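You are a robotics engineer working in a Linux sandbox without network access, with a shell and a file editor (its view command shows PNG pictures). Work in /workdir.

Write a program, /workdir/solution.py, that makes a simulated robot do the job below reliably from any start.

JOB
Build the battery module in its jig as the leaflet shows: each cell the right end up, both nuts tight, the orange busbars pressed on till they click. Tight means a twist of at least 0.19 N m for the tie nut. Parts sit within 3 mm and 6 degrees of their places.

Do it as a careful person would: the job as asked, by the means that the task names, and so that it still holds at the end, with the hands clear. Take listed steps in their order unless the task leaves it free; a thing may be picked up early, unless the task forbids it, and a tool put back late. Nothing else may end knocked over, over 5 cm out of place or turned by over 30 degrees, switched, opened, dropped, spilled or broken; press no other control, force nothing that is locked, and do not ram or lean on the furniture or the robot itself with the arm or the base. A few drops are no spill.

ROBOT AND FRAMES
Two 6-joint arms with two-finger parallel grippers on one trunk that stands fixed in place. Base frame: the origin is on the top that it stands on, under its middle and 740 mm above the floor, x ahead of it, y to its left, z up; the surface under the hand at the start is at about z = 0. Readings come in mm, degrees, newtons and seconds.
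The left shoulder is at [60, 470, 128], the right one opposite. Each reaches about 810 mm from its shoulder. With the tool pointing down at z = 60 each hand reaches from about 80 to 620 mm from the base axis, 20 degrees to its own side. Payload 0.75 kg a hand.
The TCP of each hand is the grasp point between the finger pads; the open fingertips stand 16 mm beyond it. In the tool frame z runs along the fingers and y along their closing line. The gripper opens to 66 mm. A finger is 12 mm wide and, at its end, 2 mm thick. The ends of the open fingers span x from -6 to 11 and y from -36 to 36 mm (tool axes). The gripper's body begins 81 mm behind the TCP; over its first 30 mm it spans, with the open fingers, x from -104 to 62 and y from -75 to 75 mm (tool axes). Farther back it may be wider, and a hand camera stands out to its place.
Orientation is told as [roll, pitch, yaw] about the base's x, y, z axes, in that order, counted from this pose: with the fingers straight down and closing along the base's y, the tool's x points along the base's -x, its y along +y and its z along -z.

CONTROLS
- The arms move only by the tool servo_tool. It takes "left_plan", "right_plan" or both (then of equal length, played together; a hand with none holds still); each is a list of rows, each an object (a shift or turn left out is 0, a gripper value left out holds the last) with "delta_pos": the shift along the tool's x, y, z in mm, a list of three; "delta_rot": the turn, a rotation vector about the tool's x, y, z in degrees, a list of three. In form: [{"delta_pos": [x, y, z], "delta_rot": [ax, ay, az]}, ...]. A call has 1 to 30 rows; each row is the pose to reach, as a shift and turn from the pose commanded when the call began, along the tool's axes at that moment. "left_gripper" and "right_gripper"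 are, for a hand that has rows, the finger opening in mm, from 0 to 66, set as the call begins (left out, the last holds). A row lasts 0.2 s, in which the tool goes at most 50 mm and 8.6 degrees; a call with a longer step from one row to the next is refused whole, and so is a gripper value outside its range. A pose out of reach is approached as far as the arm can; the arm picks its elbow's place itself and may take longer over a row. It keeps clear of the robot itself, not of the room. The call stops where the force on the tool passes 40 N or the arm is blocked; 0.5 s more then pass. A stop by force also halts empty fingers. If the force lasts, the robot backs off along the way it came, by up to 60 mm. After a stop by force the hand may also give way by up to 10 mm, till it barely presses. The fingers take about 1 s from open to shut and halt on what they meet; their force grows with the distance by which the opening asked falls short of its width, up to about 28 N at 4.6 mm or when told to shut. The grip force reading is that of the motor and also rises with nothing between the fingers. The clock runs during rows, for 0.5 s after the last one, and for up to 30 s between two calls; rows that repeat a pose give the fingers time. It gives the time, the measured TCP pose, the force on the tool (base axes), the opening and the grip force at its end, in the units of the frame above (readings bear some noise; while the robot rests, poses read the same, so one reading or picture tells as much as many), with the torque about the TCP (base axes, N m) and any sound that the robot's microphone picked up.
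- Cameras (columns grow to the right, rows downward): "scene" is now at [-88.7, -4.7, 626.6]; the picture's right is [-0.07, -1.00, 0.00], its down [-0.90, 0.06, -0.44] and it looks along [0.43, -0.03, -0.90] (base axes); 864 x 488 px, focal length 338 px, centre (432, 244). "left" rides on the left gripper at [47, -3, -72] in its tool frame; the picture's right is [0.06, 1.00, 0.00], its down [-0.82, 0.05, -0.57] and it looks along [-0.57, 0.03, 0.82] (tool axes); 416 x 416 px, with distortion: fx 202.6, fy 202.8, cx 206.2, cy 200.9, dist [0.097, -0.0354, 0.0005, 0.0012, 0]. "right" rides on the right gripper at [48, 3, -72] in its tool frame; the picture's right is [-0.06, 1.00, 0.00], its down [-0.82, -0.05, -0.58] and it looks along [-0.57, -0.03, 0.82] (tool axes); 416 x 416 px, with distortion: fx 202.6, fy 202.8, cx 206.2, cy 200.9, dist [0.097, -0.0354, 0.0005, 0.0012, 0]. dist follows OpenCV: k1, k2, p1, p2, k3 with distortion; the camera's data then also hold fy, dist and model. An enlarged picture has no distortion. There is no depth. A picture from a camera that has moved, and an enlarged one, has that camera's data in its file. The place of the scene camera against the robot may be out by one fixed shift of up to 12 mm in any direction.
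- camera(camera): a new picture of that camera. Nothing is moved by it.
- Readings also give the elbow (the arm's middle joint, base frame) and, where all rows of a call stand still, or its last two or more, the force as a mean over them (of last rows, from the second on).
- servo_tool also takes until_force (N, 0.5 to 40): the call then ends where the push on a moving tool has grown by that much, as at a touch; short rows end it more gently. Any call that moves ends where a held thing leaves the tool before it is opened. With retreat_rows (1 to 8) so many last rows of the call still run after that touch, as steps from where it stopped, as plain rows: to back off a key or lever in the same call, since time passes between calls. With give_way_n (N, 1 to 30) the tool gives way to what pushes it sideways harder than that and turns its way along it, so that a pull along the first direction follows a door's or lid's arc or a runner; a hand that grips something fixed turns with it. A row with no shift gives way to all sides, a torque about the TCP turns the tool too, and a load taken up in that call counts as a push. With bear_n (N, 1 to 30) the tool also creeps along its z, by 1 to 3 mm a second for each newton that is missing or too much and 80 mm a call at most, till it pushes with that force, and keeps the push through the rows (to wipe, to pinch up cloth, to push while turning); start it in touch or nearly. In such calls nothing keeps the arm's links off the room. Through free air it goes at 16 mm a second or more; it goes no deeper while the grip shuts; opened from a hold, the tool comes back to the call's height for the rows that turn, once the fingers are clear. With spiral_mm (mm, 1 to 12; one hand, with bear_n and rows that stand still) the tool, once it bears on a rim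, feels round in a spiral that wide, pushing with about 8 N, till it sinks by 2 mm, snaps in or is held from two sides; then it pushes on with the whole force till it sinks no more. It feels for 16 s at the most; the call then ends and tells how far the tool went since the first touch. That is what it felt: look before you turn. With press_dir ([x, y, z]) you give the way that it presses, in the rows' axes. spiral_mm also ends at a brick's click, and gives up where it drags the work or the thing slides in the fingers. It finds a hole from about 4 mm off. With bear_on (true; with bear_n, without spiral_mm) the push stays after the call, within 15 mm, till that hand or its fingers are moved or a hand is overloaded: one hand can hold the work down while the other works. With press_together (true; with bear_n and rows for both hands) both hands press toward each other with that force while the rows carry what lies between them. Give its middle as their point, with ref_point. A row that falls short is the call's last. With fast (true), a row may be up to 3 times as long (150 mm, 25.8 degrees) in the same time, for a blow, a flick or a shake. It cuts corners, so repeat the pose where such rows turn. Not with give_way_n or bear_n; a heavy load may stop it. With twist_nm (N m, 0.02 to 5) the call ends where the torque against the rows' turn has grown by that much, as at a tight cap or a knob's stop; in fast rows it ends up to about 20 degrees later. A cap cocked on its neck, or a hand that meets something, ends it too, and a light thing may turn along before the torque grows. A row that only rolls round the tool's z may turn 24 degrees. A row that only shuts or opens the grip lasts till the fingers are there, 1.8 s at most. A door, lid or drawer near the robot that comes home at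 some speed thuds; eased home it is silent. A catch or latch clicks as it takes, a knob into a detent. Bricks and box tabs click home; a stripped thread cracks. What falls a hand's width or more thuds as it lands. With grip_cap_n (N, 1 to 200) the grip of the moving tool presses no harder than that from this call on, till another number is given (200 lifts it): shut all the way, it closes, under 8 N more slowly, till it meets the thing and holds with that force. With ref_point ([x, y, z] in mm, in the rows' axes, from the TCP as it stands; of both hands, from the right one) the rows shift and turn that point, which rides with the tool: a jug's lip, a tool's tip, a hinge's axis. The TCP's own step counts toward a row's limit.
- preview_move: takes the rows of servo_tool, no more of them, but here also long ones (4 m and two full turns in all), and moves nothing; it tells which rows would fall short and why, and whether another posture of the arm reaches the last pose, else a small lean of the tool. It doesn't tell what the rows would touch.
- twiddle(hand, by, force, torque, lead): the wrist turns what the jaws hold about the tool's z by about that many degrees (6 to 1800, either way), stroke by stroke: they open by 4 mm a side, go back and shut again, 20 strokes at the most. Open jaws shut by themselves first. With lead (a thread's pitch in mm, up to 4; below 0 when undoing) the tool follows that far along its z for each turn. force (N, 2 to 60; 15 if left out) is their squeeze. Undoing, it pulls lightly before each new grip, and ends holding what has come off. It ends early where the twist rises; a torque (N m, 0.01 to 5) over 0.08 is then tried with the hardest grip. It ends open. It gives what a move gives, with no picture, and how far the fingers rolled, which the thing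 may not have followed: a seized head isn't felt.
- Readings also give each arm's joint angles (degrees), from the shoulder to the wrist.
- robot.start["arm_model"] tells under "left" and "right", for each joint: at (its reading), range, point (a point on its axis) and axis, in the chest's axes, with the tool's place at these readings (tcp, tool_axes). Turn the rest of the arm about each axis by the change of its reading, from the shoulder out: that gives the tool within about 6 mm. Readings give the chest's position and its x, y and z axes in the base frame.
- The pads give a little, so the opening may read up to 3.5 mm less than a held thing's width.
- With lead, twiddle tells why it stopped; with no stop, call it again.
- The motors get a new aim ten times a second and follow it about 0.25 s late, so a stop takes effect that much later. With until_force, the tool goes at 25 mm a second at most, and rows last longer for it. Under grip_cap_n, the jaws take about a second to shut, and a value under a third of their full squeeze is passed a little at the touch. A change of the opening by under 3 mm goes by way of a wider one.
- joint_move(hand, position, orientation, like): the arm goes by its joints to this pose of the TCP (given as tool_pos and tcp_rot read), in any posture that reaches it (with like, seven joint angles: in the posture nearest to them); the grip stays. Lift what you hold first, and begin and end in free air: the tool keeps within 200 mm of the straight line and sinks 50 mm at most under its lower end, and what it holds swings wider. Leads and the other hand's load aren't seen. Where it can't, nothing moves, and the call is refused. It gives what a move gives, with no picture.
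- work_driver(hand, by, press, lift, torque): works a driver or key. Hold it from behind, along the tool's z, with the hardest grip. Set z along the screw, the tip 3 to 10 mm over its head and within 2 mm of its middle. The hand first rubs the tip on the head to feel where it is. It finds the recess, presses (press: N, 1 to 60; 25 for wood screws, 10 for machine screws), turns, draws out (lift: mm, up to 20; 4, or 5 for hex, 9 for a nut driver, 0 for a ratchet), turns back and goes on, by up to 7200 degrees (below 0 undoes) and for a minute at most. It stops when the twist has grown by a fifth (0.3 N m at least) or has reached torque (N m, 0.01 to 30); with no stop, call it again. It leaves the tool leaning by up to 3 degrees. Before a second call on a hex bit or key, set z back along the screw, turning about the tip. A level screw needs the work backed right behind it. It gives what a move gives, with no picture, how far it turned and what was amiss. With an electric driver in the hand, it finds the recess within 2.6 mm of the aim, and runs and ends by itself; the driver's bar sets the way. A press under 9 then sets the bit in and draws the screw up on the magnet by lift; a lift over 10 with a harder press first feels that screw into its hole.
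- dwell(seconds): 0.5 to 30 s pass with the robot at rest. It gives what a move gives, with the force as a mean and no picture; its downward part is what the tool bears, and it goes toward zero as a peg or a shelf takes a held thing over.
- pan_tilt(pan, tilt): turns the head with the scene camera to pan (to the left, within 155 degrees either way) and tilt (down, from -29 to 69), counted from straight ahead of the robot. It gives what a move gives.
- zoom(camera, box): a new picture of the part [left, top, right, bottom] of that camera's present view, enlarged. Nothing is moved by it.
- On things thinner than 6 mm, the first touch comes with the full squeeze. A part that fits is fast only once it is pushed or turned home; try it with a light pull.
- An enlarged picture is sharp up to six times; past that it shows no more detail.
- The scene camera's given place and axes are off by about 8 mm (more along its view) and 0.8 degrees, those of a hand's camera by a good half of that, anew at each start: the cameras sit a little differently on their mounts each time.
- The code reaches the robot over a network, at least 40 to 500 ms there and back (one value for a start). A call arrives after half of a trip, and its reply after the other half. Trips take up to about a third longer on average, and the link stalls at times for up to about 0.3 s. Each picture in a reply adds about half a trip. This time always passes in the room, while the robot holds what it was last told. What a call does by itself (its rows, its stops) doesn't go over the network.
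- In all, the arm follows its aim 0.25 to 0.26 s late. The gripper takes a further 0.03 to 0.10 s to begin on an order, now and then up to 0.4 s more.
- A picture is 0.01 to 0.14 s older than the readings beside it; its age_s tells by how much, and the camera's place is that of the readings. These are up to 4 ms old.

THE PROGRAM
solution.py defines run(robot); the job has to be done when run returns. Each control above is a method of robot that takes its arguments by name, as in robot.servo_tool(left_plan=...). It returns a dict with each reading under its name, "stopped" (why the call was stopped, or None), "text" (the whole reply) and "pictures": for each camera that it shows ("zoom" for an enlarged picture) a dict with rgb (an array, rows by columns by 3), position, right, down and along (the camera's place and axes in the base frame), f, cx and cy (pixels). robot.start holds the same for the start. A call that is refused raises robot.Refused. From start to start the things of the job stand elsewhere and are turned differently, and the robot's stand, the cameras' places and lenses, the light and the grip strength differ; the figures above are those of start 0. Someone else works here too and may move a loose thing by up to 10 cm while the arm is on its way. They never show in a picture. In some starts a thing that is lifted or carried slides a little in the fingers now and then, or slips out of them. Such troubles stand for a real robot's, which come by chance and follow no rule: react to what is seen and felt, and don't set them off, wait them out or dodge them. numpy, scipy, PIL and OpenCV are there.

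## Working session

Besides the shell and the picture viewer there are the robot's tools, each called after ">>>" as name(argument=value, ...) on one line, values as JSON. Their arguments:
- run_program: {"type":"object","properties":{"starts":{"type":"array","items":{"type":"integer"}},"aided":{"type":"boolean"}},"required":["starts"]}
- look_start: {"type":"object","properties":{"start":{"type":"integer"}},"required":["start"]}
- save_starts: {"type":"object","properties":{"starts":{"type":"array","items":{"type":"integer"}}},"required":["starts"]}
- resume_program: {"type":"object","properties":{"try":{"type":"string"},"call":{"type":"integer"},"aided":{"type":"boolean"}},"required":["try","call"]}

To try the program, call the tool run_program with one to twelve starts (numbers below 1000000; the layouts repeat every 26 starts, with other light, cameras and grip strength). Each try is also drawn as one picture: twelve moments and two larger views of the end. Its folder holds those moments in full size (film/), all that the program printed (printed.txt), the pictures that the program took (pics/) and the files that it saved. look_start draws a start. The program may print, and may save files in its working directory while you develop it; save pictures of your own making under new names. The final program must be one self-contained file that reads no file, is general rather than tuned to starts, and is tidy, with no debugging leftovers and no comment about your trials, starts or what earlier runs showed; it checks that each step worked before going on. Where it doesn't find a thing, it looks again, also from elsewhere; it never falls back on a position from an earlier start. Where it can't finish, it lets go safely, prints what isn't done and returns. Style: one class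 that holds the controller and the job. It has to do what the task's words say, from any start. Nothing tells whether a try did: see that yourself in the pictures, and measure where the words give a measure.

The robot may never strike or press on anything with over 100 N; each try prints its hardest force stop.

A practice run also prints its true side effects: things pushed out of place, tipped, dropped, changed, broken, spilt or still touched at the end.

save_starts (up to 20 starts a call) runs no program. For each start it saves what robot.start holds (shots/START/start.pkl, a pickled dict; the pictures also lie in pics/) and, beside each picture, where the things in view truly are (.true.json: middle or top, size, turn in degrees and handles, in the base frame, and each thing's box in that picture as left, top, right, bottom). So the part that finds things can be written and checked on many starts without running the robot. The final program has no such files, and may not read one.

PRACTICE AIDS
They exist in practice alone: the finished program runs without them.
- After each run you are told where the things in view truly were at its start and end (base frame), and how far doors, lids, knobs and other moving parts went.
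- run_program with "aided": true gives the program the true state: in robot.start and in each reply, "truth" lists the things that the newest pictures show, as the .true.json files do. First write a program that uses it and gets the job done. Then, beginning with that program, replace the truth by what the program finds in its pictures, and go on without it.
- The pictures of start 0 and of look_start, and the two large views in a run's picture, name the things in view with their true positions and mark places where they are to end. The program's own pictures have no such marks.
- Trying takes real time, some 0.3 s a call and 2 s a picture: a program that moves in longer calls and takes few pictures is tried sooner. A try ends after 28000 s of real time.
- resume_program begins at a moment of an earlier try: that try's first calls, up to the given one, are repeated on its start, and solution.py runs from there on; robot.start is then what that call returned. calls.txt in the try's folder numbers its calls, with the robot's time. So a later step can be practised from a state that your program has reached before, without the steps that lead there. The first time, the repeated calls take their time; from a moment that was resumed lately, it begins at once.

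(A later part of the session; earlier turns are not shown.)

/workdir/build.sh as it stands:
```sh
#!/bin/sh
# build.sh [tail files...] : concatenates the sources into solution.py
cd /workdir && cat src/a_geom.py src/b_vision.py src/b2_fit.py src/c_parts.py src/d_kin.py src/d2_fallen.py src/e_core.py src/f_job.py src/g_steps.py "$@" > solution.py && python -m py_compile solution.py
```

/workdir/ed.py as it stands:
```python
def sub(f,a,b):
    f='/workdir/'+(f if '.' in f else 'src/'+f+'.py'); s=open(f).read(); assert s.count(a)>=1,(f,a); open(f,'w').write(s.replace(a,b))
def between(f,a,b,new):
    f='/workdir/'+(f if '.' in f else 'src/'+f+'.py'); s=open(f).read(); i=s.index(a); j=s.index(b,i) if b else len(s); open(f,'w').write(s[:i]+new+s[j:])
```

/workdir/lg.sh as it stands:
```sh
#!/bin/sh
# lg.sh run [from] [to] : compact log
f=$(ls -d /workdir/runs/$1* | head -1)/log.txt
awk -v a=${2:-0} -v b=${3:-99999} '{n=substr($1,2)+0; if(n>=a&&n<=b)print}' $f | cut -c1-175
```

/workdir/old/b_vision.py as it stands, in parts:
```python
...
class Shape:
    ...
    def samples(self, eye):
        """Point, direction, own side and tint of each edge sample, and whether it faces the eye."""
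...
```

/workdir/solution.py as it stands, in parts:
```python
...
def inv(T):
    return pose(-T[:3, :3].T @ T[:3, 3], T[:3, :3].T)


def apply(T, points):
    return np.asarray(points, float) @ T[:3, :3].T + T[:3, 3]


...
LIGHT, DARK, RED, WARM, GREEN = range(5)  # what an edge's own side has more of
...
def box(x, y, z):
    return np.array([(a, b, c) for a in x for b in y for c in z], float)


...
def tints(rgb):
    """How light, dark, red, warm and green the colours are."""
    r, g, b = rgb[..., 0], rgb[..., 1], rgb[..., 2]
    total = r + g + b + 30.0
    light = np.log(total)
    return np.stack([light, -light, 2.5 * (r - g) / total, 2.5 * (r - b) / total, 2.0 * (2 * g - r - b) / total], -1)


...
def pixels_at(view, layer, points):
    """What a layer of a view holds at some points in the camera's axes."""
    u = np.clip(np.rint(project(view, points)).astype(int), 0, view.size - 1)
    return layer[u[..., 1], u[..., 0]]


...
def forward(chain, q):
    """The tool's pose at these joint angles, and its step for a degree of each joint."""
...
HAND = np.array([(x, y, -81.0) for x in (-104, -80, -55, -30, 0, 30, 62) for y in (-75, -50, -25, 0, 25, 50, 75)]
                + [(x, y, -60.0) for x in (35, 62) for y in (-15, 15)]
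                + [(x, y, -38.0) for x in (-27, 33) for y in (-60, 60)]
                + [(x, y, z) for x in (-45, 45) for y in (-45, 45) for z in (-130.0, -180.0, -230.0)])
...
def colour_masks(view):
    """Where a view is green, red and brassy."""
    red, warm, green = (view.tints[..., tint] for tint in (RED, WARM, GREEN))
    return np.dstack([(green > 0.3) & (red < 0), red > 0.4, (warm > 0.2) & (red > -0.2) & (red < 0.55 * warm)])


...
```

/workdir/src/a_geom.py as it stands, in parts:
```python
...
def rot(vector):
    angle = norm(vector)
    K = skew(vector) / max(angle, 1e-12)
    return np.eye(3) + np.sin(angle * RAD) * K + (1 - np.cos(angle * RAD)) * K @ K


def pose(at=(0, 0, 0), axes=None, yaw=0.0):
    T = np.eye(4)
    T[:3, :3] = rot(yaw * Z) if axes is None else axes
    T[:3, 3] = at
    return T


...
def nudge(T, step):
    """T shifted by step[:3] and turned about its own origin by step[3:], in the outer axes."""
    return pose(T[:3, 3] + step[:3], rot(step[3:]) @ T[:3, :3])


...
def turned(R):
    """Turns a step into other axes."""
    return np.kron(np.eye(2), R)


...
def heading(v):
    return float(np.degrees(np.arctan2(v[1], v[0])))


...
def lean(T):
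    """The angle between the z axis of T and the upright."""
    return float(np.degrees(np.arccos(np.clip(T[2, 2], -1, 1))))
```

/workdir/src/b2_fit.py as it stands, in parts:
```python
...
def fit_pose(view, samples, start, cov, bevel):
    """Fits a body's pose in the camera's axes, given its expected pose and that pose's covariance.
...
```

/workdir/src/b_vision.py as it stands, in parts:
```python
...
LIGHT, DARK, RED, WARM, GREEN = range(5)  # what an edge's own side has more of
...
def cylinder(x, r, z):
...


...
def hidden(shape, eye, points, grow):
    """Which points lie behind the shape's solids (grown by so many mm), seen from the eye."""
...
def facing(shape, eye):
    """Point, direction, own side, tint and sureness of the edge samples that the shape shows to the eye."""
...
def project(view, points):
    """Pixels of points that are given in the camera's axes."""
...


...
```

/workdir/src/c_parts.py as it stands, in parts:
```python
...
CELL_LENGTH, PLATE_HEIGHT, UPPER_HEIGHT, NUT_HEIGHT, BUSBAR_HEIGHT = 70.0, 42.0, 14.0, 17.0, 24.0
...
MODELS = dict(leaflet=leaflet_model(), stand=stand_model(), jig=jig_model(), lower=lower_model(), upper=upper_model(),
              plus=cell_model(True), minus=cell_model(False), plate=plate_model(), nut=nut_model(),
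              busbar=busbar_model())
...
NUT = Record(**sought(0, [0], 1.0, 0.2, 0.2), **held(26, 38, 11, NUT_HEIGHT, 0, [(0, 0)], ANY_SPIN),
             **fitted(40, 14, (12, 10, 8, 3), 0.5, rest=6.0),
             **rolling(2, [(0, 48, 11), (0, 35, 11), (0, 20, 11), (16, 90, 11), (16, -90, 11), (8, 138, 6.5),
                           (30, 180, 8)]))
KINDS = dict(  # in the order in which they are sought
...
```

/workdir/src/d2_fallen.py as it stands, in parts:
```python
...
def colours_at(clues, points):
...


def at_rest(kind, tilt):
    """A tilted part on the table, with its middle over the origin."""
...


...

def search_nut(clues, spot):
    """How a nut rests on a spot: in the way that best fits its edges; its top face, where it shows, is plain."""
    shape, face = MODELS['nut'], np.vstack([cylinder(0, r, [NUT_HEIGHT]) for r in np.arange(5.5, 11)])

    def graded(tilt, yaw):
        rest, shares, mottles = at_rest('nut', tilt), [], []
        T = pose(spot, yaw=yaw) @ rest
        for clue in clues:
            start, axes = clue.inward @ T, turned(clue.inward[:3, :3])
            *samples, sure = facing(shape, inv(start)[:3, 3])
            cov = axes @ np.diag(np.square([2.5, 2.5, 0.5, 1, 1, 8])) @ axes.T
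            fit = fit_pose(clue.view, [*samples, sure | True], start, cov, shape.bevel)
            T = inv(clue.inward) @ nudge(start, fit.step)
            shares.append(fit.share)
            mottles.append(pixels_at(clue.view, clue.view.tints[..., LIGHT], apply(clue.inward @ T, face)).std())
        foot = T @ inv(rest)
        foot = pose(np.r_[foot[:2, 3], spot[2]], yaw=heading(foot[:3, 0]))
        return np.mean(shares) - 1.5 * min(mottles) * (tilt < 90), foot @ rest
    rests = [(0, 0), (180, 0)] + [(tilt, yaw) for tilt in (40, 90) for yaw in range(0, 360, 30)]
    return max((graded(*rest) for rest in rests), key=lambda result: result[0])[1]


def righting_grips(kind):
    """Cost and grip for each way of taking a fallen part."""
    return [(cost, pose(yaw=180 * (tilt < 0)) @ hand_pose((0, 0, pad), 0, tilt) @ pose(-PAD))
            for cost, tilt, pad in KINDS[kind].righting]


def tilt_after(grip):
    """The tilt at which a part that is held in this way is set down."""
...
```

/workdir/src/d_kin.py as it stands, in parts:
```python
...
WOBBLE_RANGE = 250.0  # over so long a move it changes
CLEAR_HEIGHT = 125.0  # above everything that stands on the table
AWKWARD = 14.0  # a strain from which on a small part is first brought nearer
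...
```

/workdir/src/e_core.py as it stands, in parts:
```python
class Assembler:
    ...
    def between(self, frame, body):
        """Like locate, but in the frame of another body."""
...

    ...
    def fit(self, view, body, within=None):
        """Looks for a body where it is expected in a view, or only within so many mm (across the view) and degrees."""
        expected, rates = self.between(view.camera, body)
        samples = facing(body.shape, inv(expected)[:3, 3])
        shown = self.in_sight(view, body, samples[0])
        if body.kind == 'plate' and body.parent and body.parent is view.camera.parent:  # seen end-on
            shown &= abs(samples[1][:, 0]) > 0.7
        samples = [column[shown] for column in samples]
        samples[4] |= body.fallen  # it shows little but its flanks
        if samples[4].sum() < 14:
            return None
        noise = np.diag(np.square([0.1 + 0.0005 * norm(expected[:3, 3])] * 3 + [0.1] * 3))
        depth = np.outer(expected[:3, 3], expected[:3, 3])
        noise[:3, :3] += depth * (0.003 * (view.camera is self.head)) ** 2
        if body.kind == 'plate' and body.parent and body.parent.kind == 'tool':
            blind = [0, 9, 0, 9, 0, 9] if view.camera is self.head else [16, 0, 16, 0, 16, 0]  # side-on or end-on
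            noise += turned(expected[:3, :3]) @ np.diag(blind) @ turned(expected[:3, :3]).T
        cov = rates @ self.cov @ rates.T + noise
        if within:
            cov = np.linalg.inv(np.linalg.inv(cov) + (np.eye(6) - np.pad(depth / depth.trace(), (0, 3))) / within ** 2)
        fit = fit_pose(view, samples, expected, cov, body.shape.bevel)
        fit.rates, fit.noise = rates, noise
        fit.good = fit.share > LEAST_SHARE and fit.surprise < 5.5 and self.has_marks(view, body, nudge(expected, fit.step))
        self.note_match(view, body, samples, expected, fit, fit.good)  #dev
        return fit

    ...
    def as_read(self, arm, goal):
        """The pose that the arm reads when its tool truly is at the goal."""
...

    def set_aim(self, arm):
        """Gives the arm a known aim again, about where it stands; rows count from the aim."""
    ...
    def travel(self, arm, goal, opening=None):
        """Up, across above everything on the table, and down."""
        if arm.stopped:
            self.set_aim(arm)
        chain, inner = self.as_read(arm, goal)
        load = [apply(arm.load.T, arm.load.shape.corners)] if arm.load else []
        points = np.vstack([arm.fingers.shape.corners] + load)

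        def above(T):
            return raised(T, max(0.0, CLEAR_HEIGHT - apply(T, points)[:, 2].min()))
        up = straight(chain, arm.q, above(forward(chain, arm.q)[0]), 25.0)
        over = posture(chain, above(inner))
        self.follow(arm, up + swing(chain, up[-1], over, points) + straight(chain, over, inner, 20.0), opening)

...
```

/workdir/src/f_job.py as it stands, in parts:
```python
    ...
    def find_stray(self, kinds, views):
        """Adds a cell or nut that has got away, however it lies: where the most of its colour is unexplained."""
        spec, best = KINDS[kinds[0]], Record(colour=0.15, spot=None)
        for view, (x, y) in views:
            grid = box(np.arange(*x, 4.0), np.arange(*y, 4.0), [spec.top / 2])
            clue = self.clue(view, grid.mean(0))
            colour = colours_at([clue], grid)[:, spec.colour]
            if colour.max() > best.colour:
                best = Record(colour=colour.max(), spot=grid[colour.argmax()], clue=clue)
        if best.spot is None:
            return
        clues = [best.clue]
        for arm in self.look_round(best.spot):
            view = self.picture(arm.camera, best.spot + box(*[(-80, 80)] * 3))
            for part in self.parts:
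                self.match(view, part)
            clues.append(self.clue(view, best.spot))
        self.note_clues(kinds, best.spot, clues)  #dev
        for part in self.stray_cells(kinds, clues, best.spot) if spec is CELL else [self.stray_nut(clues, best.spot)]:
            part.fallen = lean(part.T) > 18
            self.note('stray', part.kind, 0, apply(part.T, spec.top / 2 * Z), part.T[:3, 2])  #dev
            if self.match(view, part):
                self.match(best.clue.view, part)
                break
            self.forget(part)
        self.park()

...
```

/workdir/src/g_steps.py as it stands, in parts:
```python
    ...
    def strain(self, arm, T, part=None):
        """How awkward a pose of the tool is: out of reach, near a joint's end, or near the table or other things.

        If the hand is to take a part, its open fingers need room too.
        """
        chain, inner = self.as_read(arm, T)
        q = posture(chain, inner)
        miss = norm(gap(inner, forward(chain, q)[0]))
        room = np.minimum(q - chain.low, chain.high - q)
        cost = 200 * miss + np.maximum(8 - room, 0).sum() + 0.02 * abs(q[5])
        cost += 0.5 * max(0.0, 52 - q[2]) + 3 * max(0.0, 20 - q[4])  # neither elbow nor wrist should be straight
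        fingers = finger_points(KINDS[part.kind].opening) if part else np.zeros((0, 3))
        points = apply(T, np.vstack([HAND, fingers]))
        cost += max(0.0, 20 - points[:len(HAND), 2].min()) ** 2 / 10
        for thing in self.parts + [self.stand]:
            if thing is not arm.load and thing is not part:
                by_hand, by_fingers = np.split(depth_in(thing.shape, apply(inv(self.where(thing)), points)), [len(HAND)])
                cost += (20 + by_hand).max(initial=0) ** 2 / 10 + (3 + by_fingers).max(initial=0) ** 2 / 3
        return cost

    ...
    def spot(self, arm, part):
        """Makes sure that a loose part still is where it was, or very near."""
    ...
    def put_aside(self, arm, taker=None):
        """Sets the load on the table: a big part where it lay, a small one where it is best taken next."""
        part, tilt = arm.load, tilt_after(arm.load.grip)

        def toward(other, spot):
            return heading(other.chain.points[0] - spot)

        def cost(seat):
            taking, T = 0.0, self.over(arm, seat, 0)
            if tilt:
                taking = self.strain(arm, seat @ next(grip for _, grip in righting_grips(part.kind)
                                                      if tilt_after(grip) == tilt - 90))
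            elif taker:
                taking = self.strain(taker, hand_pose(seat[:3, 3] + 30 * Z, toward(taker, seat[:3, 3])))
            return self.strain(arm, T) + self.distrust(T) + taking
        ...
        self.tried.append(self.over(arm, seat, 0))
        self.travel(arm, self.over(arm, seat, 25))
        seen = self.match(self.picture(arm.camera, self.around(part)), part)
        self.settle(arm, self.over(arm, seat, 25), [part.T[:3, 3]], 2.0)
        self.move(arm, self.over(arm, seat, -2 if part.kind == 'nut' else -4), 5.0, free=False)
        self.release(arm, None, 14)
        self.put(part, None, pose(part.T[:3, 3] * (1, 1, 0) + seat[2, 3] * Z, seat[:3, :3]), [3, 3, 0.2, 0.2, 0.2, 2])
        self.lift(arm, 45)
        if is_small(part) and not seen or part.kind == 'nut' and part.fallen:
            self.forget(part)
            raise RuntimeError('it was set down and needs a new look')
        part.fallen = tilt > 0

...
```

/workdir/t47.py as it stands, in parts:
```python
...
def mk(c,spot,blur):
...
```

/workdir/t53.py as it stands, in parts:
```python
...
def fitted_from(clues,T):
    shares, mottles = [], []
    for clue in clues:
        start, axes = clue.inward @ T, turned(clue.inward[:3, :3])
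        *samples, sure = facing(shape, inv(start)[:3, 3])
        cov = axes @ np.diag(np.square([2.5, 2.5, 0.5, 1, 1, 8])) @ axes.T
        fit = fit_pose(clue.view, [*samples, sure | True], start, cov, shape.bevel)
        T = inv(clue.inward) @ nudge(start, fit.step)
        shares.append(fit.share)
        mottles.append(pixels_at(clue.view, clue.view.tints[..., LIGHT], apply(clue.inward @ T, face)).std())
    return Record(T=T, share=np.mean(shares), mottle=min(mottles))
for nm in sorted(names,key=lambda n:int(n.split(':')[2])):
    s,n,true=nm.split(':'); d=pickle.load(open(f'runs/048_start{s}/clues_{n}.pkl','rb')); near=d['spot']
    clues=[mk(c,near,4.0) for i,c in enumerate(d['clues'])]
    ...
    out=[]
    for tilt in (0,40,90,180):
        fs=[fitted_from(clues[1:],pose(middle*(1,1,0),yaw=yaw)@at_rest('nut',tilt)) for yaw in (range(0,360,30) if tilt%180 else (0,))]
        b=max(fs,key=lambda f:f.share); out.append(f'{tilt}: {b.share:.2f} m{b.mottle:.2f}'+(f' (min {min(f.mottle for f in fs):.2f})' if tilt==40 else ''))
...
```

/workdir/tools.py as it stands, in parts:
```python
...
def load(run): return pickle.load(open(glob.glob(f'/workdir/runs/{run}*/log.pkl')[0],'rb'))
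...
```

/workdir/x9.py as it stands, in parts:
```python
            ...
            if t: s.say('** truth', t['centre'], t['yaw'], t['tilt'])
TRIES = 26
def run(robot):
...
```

View /workdir/pics/m.png

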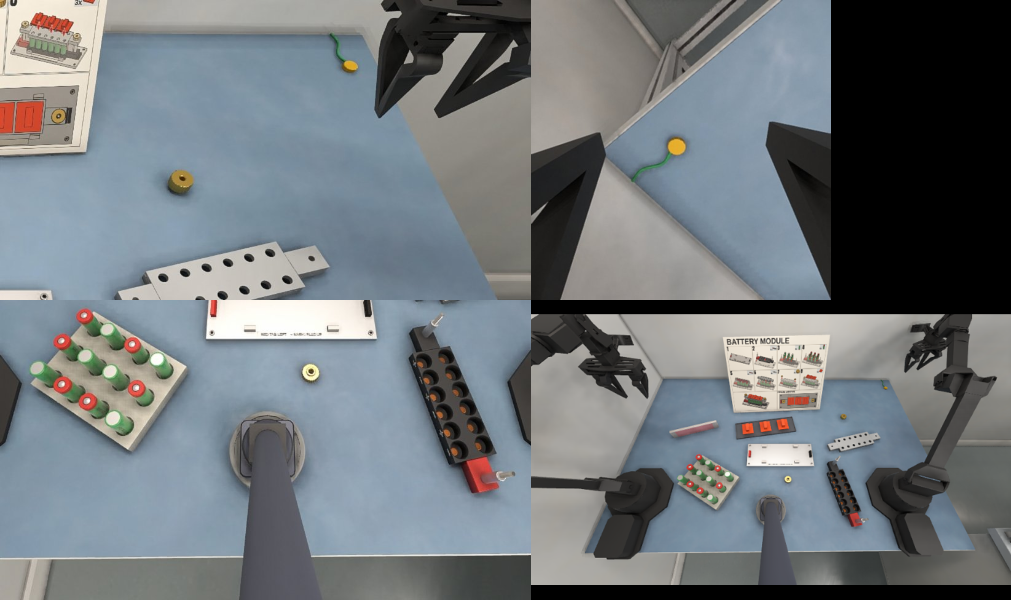

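```bash
cd /workdir && cat > t55.py <<'EOF'
import pickle,glob
from solution import *
np.set_printoptions(precision=0,suppress=True,linewidth=170)
# far edge of the blue mat and the yellow stud in each start's scene picture
for d in sorted(glob.glob('runs/047*'))+['runs/049_start167']:
    D=pickle.load(open(d+'/dev.pkl','rb')); v=[v for v in D['views'] if v['cam']=='scene'][6]
    rgb=cv2.imdecode(v['im'],1)[:,:,::-1].astype(np.float32); view=Record(tints=tints(rgb),size=np.array(rgb.shape[1::-1]),f=v['f'],centre=v['centre'])
    xs=np.arange(500,900.); p=apply(inv(v['camT']),box(xs,[-520],[0])); w=pixels_at(view,view.tints[...,WARM],p)
    edge=xs[np.argmax(w>0.5*np.median(w[:40]))]
    g=box(np.arange(450,760,3.),np.arange(-780,-560,3.),[3]); m=pixels_at(view,np.float32(colour_masks(view)[...,2]),apply(inv(v['camT']),g))
    far=max(apply(forward(D['chains'][m_['arm']],m_['q'])[0],HAND)[:,0].max() for m_ in D['moves'])
    print(d[-3:],'edge x',edge,'stud',np.median(g[m>0],0) if m.any() else None,'hand max x',round(far))
EOF
python t55.py; python - <<'EOF'
import cv2,numpy as np,glob
def crop(run,n,r=60):
    im=cv2.imread(f'/workdir/runs/049_start{run}/v/{n:04d}.jpg'); h,w=im.shape[:2]
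    im=cv2.resize(im[h//2-r:h//2+r,w//2-r:w//2+r],(240,240),interpolation=cv2.INTER_CUBIC); cv2.putText(im,f'{run}:{n}',(3,13),0,0.5,(0,255,255),1); return im
a=np.hstack([crop(166,144,100),crop(156,405,90),crop(158,112,90),crop(160,192,90)])
d=cv2.imread(sorted(glob.glob('/workdir/runs/049_start163/film/*'))[-1]); h,w=d.shape[:2]; d=d[int(h*.22):int(h*.9),int(w*.1):int(w*.9)]
cv2.imwrite('/workdir/pics/m.png',np.vstack([a,cv2.resize(d,(960,int(960*d.shape[0]/d.shape[1])))]))
EOF
```

```text
130 edge x 500.0 stud [ 723. -654.    3.] hand max x 536
131 edge x 674.0 stud [ 656. -700.    3.] hand max x 589
132 edge x 716.0 stud [ 648. -628.    3.] hand max x 597
133 edge x 683.0 stud None hand max x 544
134 edge x 750.0 stud [ 684. -603.    3.] hand max x 607
135 edge x 500.0 stud [ 699. -562.    3.] hand max x 642
136 edge x 734.0 stud [ 666. -615.    3.] hand max x 577
137 edge x 758.0 stud [ 690. -594.    3.] hand max x 626
138 edge x 742.0 stud [ 675. -570.    3.] hand max x 543
139 edge x 735.0 stud [ 666. -642.    3.] hand max x 494
140 edge x 706.0 stud [ 651. -570.    3.] hand max x 612
142 edge x 743.0 stud [ 676. -609.    3.] hand max x 586
167 edge x 693.0 stud [ 627. -621.    3.] hand max x 710
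```

View /workdir/pics/m.png

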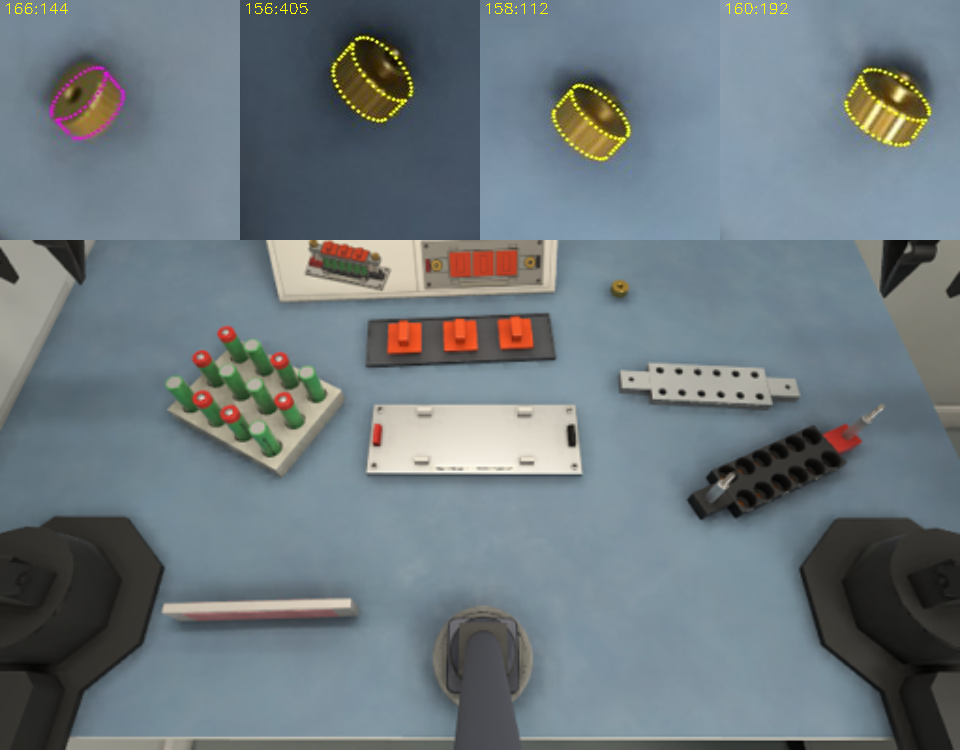

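```bash
cd /workdir && python - <<'EOF'
from ed import *
between('src/d2_fallen.py','def search_nut','def righting_grips','''def search_nut(clues, spot):
    """How a nut rests on a spot, going by its edges, its plain top face and the side on which its collar is."""
    shape, collar = MODELS['nut'], cylinder(0, 5.5, (1.0, 2.5))
    face = np.vstack([cylinder(0, r, [NUT_HEIGHT]) for r in np.arange(5.5, 11)])

    def graded(tilt, yaw):
        rest, grades, mottles = at_rest('nut', tilt), [], []
        T = pose(spot, yaw=yaw) @ rest
        for clue in clues:
            view, start, axes = clue.view, clue.inward @ T, turned(clue.inward[:3, :3])
            *samples, sure = facing(shape, inv(start)[:3, 3])
            cov = axes @ np.diag(np.square([2.5, 2.5, 0.5, 1, 1, 8])) @ axes.T
            fit = fit_pose(view, [*samples, sure | True], start, cov, shape.bevel)
            seen = nudge(start, fit.step)
            T = inv(clue.inward) @ seen
            grades.append(fit.share + np.mean(pixels_at(view, view.tints[..., WARM], apply(seen, collar)) > 0.15))
            mottles.append(pixels_at(view, view.tints[..., LIGHT], apply(seen, face)).std())
        foot = T @ inv(rest)
        foot = pose(np.r_[foot[:2, 3], spot[2]], yaw=heading(foot[:3, 0]))
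        return np.mean(grades) - 1.5 * min(mottles) * (tilt < 90), foot @ rest
    rests = [(0, 0), (180, 0)] + [(tilt, yaw) for tilt in (40, 90) for yaw in range(0, 360, 20)]
    return max((graded(*rest) for rest in rests), key=lambda result: result[0])[1]


''')
sub('src/c_parts.py','''(16, 90, 11), (16, -90, 11), (8, 138, 6.5),
                           (30, 180, 8)]))''','''(0, 138, 6.5), (36, 90, 11), (36, -90, 11),
                           (50, 180, 8)]))''')
sub('src/g_steps.py','''                taking = self.strain(arm, seat @ next(grip for _, grip in righting_grips(part.kind)
                                                      if tilt_after(grip) == tilt - 90))''','''                taking = self.strain(arm, seat @ onward)''')
sub('src/g_steps.py','''        part, tilt = arm.load, tilt_after(arm.load.grip)
''','''        part, tilt = arm.load, tilt_after(arm.load.grip)
        onward = next(grip for _, grip in righting_grips(part.kind) if tilt_after(grip) == tilt - 90) if tilt else None
''')
sub('src/d_kin.py','CLEAR_HEIGHT =','FARTHEST = 660.0  # that a hand may go ahead or to the side; the table stands in a corner of the room\nCLEAR_HEIGHT =')
sub('src/g_steps.py','''        cost += max(0.0, 20 - points[:len(HAND), 2].min()) ** 2 / 10
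''','''        cost += max(0.0, 20 - points[:len(HAND), 2].min()) ** 2 / 10 + max(0.0, points[:, :2].max() + 15 - FARTHEST) ** 2
''')
sub('src/e_core.py','''        if arm.stopped:
            self.set_aim(arm)
        chain, inner = self.as_read(arm, goal)
        load''','''        if apply(goal, HAND)[:, :2].max() > FARTHEST:
            raise RuntimeError('it is too near a wall')
        if arm.stopped:
            self.set_aim(arm)
        chain, inner = self.as_read(arm, goal)
        load''')
sub('src/f_job.py','''            colour = colours_at([clue], grid)[:, spec.colour]
''','''            colour = colours_at([clue], grid)[:, spec.colour] * (grid[:, :2].max(1) < FARTHEST - 90)
''')
EOF
./build.sh && cat > t56.py <<'EOF'
exec(open('t47.py').read().split('names=')[0])
ims=[]
for nm in sys.argv[2].split():
    s,n=nm.split(':'); d=pickle.load(open(f'runs/{sys.argv[1]}_start{s}/clues_{n}.pkl','rb')); near=d['spot']
    clues=[mk(c,near,4.0) for i,c in enumerate(d['clues'])]
    grid = near * (1, 1, 0) + box(*[np.arange(-20, 20, 2.0)] * 2, np.arange(10, 110, 4.0))
    brass = colours_at(clues, grid)[:, NUT.colour]
    middle = grid[(brass > brass.max() - 0.2) & (abs(grid - grid[brass.argmax()]).max(1) < 15)].mean(0)
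    T=search_nut(clues[1:],middle*(1,1,0))
    c=clues[3]; t=c.inward@T; u=project(c.view,t[:3,3]+t[:3,2]*8).astype(int); r=42
    im=cv2.resize(cv2.copyMakeBorder(c.view.rgb[:,:,::-1].astype(np.uint8),99,99,99,99,0)[u[1]-r+99:u[1]+r+99,u[0]-r+99:u[0]+r+99],(140,140),interpolation=cv2.INTER_CUBIC)
    for p in project(c.view,apply(t,facing(MODELS['nut'],inv(t)[:3,3])[0])): cv2.circle(im,tuple(int(v) for v in (p-u+r+.5)*70/r),0,(255,255,0),-1)
    for p in project(c.view,apply(t,cylinder(0,7,[0]))): cv2.circle(im,tuple(int(v) for v in (p-u+r+.5)*70/r),1,(0,0,255),-1)
    cv2.putText(im,f'{nm} {lean(T):.0f} z{middle[2]:.0f}',(3,13),0,0.42,(0,255,255),1); ims.append(im)
while len(ims)%8: ims.append(ims[0]*0)
cv2.imwrite('pics/m.png',np.vstack([np.hstack(ims[i:i+8]) for i in range(0,len(ims),8)]))
EOF
python t56.py 049 "166:144 166:183 166:220 156:405 156:524 158:112 158:227 158:341 160:192 160:282 160:554 161:238 161:514 161:540 162:260 165:115 156:109 164:272 162:446 158:407 161:112 161:155 156:273 156:320"
```

```text
(no output)
```

View /workdir/pics/m.png

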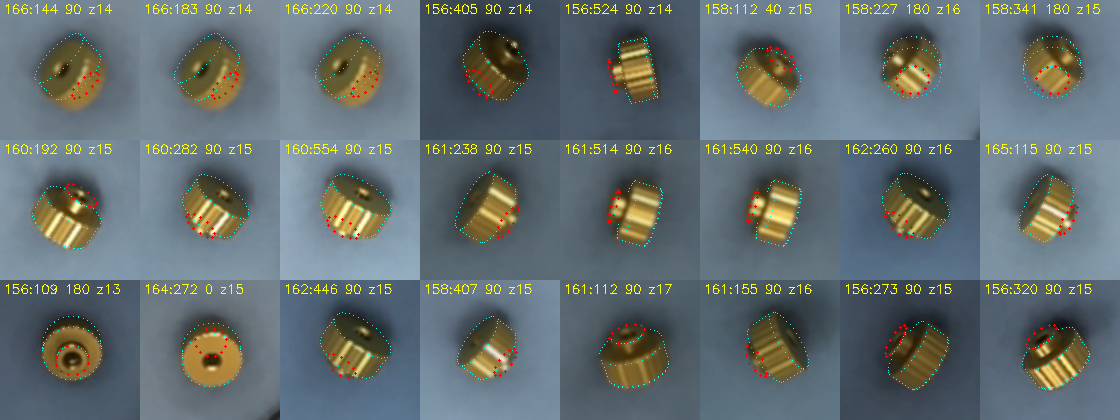

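```bash
cd /workdir && python - <<'EOF'
from ed import *
between('src/d2_fallen.py','def search_nut','def righting_grips','''def search_nut(clues, spot):
    """How a nut rests on a spot, going by its edges, its plain top face and the side on which its collar is."""
    shape, face = MODELS['nut'], np.vstack([cylinder(0, r, [NUT_HEIGHT]) for r in np.arange(5.5, 11)])

    def tints_at(clue, T, points):
        return pixels_at(clue.view, clue.view.tints, apply(clue.inward @ T, points))

    def graded(tilt, yaw):
        rest, shares, mottles = at_rest('nut', tilt), [], []
        T = pose(spot, yaw=yaw) @ rest
        for clue in clues:
            start, axes = clue.inward @ T, turned(clue.inward[:3, :3])
            *samples, sure = facing(shape, inv(start)[:3, 3])
            cov = axes @ np.diag(np.square([2.5, 2.5, 0.5, 1, 1, 8])) @ axes.T
            fit = fit_pose(clue.view, [*samples, sure | True], start, cov, shape.bevel)
            T = inv(clue.inward) @ nudge(start, fit.step)
            shares.append(fit.share)
            mottles.append(tints_at(clue, T, face)[:, LIGHT].std())
        foot = T @ inv(rest)
        foot = pose(np.r_[foot[:2, 3], spot[2]], yaw=heading(foot[:3, 0]))
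        return np.mean(shares) - 1.5 * min(mottles) * (tilt < 90), foot @ rest

    def collar_shows(T):
        collar, body, warmth = cylinder(0, 5.0, (1.0, 2.0)), Record(planes=shape.planes[:1]), [0.0]
        for clue in clues:
            eye = inv(clue.inward @ T)[:3, 3]
            warmth += list(tints_at(clue, T, collar[~hidden(body, eye, 2 * collar - eye, 1.0)])[:, WARM])
        return np.mean(warmth)
    rests = [(0, 0), (180, 0)] + [(tilt, yaw) for tilt in (40, 90) for yaw in range(0, 360, 20)]
    T = max((graded(*rest) for rest in rests), key=lambda result: result[0])[1]
    return max((T, T @ pose(23 * Z, rot(180 * X))), key=collar_shows) if 80 < lean(T) < 100 else T


''')
sub('src/g_steps.py',"part.kind == 'nut' and part.fallen:","part.kind == 'nut' and part.fallen and not tilt:")
EOF
./build.sh && python t56.py 049 "166:144 166:183 166:220 156:405 156:524 158:112 158:227 158:341 160:192 160:282 160:554 161:238 161:514 161:540 162:260 165:115 156:109 164:272 162:446 158:407 161:112 161:155 156:273 156:320"; for r in "161 238 250" "161 514 522" "162 260 268" "164 272 280" "156 109 116"; do set -- $r; ./lg.sh 049_start$1 $2 $3 | grep "sees nut" | head -5 | awk '{printf "%s %s %s %s %s; ", $1,$5,$6,$7,$8}'; echo; done
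```

```text
[238] ok n=62 share=0.65 surp=0.7; [238] ok n=26 share=0.64 surp=2.9; [244] ok n=63 share=0.73 surp=1.6; [246] NO n=61 share=0.00 surp=0.0; [247] NO n=61 share=0.00 surp=0.0; 
[514] ok n=72 share=0.60 surp=2.1; [514] ok n=63 share=0.71 surp=2.0; [518] NO n=63 share=0.38 surp=3.0; [519] NO n=63 share=0.43 surp=1.3; 
[260] ok n=63 share=0.70 surp=0.9; [260] ok n=62 share=0.55 surp=2.0; [264] ok n=62 share=0.58 surp=1.1; [266] NO n=61 share=0.00 surp=0.0; [267] NO n=61 share=0.00 surp=0.0; 
[272] ok n=58 share=0.88 surp=1.7; [272] ok n=60 share=1.00 surp=1.5; [275] ok n=53 share=0.76 surp=1.0; [277] NO n=56 share=0.00 surp=0.0; [278] NO n=56 share=0.00 surp=0.0; 
[109] ok n=62 share=1.00 surp=1.8; [109] ok n=90 share=0.77 surp=2.1; [109] ok n=93 share=0.82 surp=0.8; [113] NO n=80 share=0.00 surp=0.0; [114] NO n=80 share=0.00 surp=0.0; 
```

View /workdir/pics/m.png

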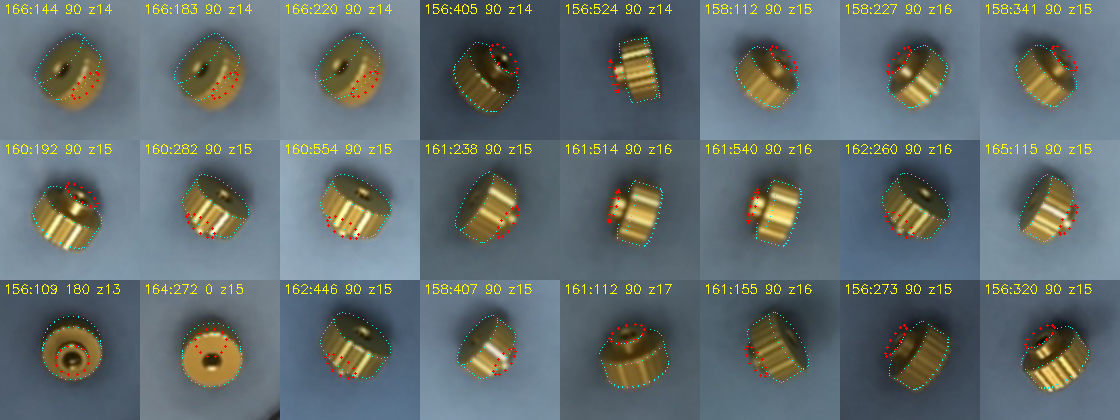

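```bash
cd /workdir && python - <<'EOF'
from ed import *
sub('src/e_core.py',"samples[4] |= body.fallen  # it shows little but its flanks","samples[4] |= body.fallen & (samples[3] != LIGHT)  # it shows little but its flanks")
s=open('t53.py').read()
s=s.replace("mottles.append(pixels_at(clue.view, clue.view.tints[..., LIGHT], apply(clue.inward @ T, face)).std())","v=pixels_at(clue.view, clue.view.tints[..., LIGHT], apply(clue.inward @ T, face)); mottles.append(np.std(v-face@np.linalg.lstsq(face,v,rcond=None)[0]))")
s=s.replace("sorted(names,key=lambda n:int(n.split(':')[2]))","['166:144:-1','166:183:-1']+[n for n in names if n.split(':')[2] in ('180','44')][::2]").replace("runs/048_start{s}","runs/{\"049\" if true==\"-1\" else \"048\"}_start{s}").replace("range(0,360,30)","range(0,360,20)")
open('t57.py','w').write(s)
EOF
./build.sh; python t57.py; ./lg.sh 049_start166 144 144 | grep "stray" 
```

```text
166:144:-1   0: 0.60 m0.09 | 40: 0.69 m0.07 (min 0.06) | 90: 0.63 m0.05 | 180: 0.44 m0.13
166:183:-1   0: 0.54 m0.08 | 40: 0.67 m0.07 (min 0.05) | 90: 0.64 m0.07 | 180: 0.43 m0.13
156:71:44    0: 0.58 m0.05 | 40: 0.94 m0.01 (min 0.01) | 90: 0.53 m0.06 | 180: 0.53 m0.16
156:225:44   0: 0.58 m0.10 | 40: 0.90 m0.04 (min 0.01) | 90: 0.56 m0.04 | 180: 0.47 m0.15
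156:372:180  0: 0.85 m0.19 | 40: 0.65 m0.28 (min 0.23) | 90: 0.54 m0.29 | 180: 0.79 m0.33
161:129:180  0: 0.78 m0.15 | 40: 0.78 m0.18 (min 0.15) | 90: 0.54 m0.17 | 180: 0.71 m0.30
161:476:44   0: 0.52 m0.12 | 40: 0.85 m0.06 (min 0.05) | 90: 0.61 m0.07 | 180: 0.42 m0.13
163:105:180  0: 0.90 m0.21 | 40: 0.69 m0.25 (min 0.18) | 90: 0.53 m0.29 | 180: 0.79 m0.38
166:344:180  0: 0.80 m0.11 | 40: 0.76 m0.14 (min 0.13) | 90: 0.51 m0.12 | 180: 0.74 m0.29
[144] ** stray nut 0 [ 423.53 -267.57   13.13] [-0.38 -0.93  0.  ]
```

```bash
cd /workdir && sed -i 's/for tilt in (0,40,90,180)/for tilt in (40,55,65,75,90,110,135)/; s/+\[n for n in names if n.split.*\]\[::2\]/+["166:271:0"]/' t57.py && python t57.py | sed 's/ (min[^)]*)//'; python - <<'EOF'
import pickle,cv2,numpy as np
d=pickle.load(open('/workdir/runs/049_start166/clues_144.pkl','rb'))
ims=[]
for c in d['clues']:
    im=cv2.imdecode(c['im'],1); p=c['inward'][:3,:3]@np.array([423.5,-267.6,12])+c['inward'][:3,3]; u=(p[:2]/p[2]*c['f']+c['centre']).astype(int); r=int(32*c['f']/p[2])
    ims.append(cv2.resize(im[u[1]-r:u[1]+r,u[0]-r:u[0]+r],(200,200),interpolation=cv2.INTER_CUBIC))
cv2.imwrite('/workdir/pics/m.png',np.hstack(ims))
EOF
```

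```text
166:144:-1   40: 0.69 m0.07 | 55: 0.70 m0.06 | 65: 0.78 m0.04 | 75: 0.73 m0.04 | 90: 0.63 m0.05 | 110: 0.61 m0.07 | 135: 0.51 m0.13
166:183:-1   40: 0.67 m0.07 | 55: 0.67 m0.08 | 65: 0.80 m0.05 | 75: 0.78 m0.05 | 90: 0.64 m0.07 | 110: 0.64 m0.07 | 135: 0.51 m0.13
166:271:0    40: 0.90 m0.07 | 55: 0.70 m0.16 | 65: 0.64 m0.17 | 75: 0.61 m0.16 | 90: 0.52 m0.07 | 110: 0.59 m0.17 | 135: 0.82 m0.16
```

View /workdir/pics/m.png

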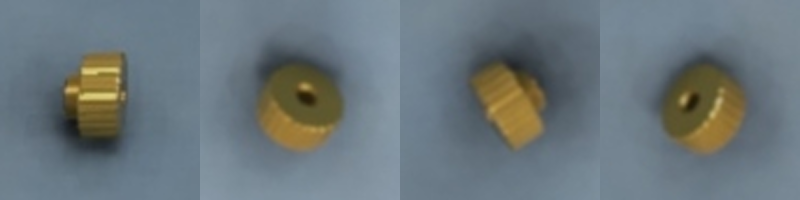

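```bash
cd /workdir && python - <<'EOF'
from ed import *
sub('src/d2_fallen.py','for tilt in (40, 90) for yaw','for tilt in (40, 68, 90) for yaw')
sub('x9.py','TRIES = 26','TRIES = 16\n_print = print\ndef print(*a, **k):\n    if k or not str(a[0]).startswith("Trouble"): _print(*a, **k)')
EOF
./build.sh && python t56.py 048 "156:71 156:166 156:345 161:129 161:227 161:269 161:476 163:138 166:102 166:344 166:393 157:74 159:70 161:328 163:105 161:416" && python - <<'EOF'
import re
exec(open('/workdir/t47.py').read().split('def trial')[0])
out=[]
for nm in names:
    s,n,true=nm.split(':'); d=pickle.load(open(f'runs/048_start{s}/clues_{n}.pkl','rb')); near=d['spot']
    clues=[mk(c,near,4.0) for i,c in enumerate(d['clues'])]
    grid = near * (1, 1, 0) + box(*[np.arange(-20, 20, 2.0)] * 2, np.arange(10, 110, 4.0)); brass = colours_at(clues, grid)[:, 2]
    middle = grid[(brass > brass.max() - 0.2) & (abs(grid - grid[brass.argmax()]).max(1) < 15)].mean(0)
    t=round(lean(search_nut(clues[1:],middle*(1,1,0))))
    if abs(t-int(true))>5: out.append((nm,t))
print('wrong',out)
EOF
./build.sh devtail.py x9.py
```

```text
wrong [('166:271:0', 40)]
```

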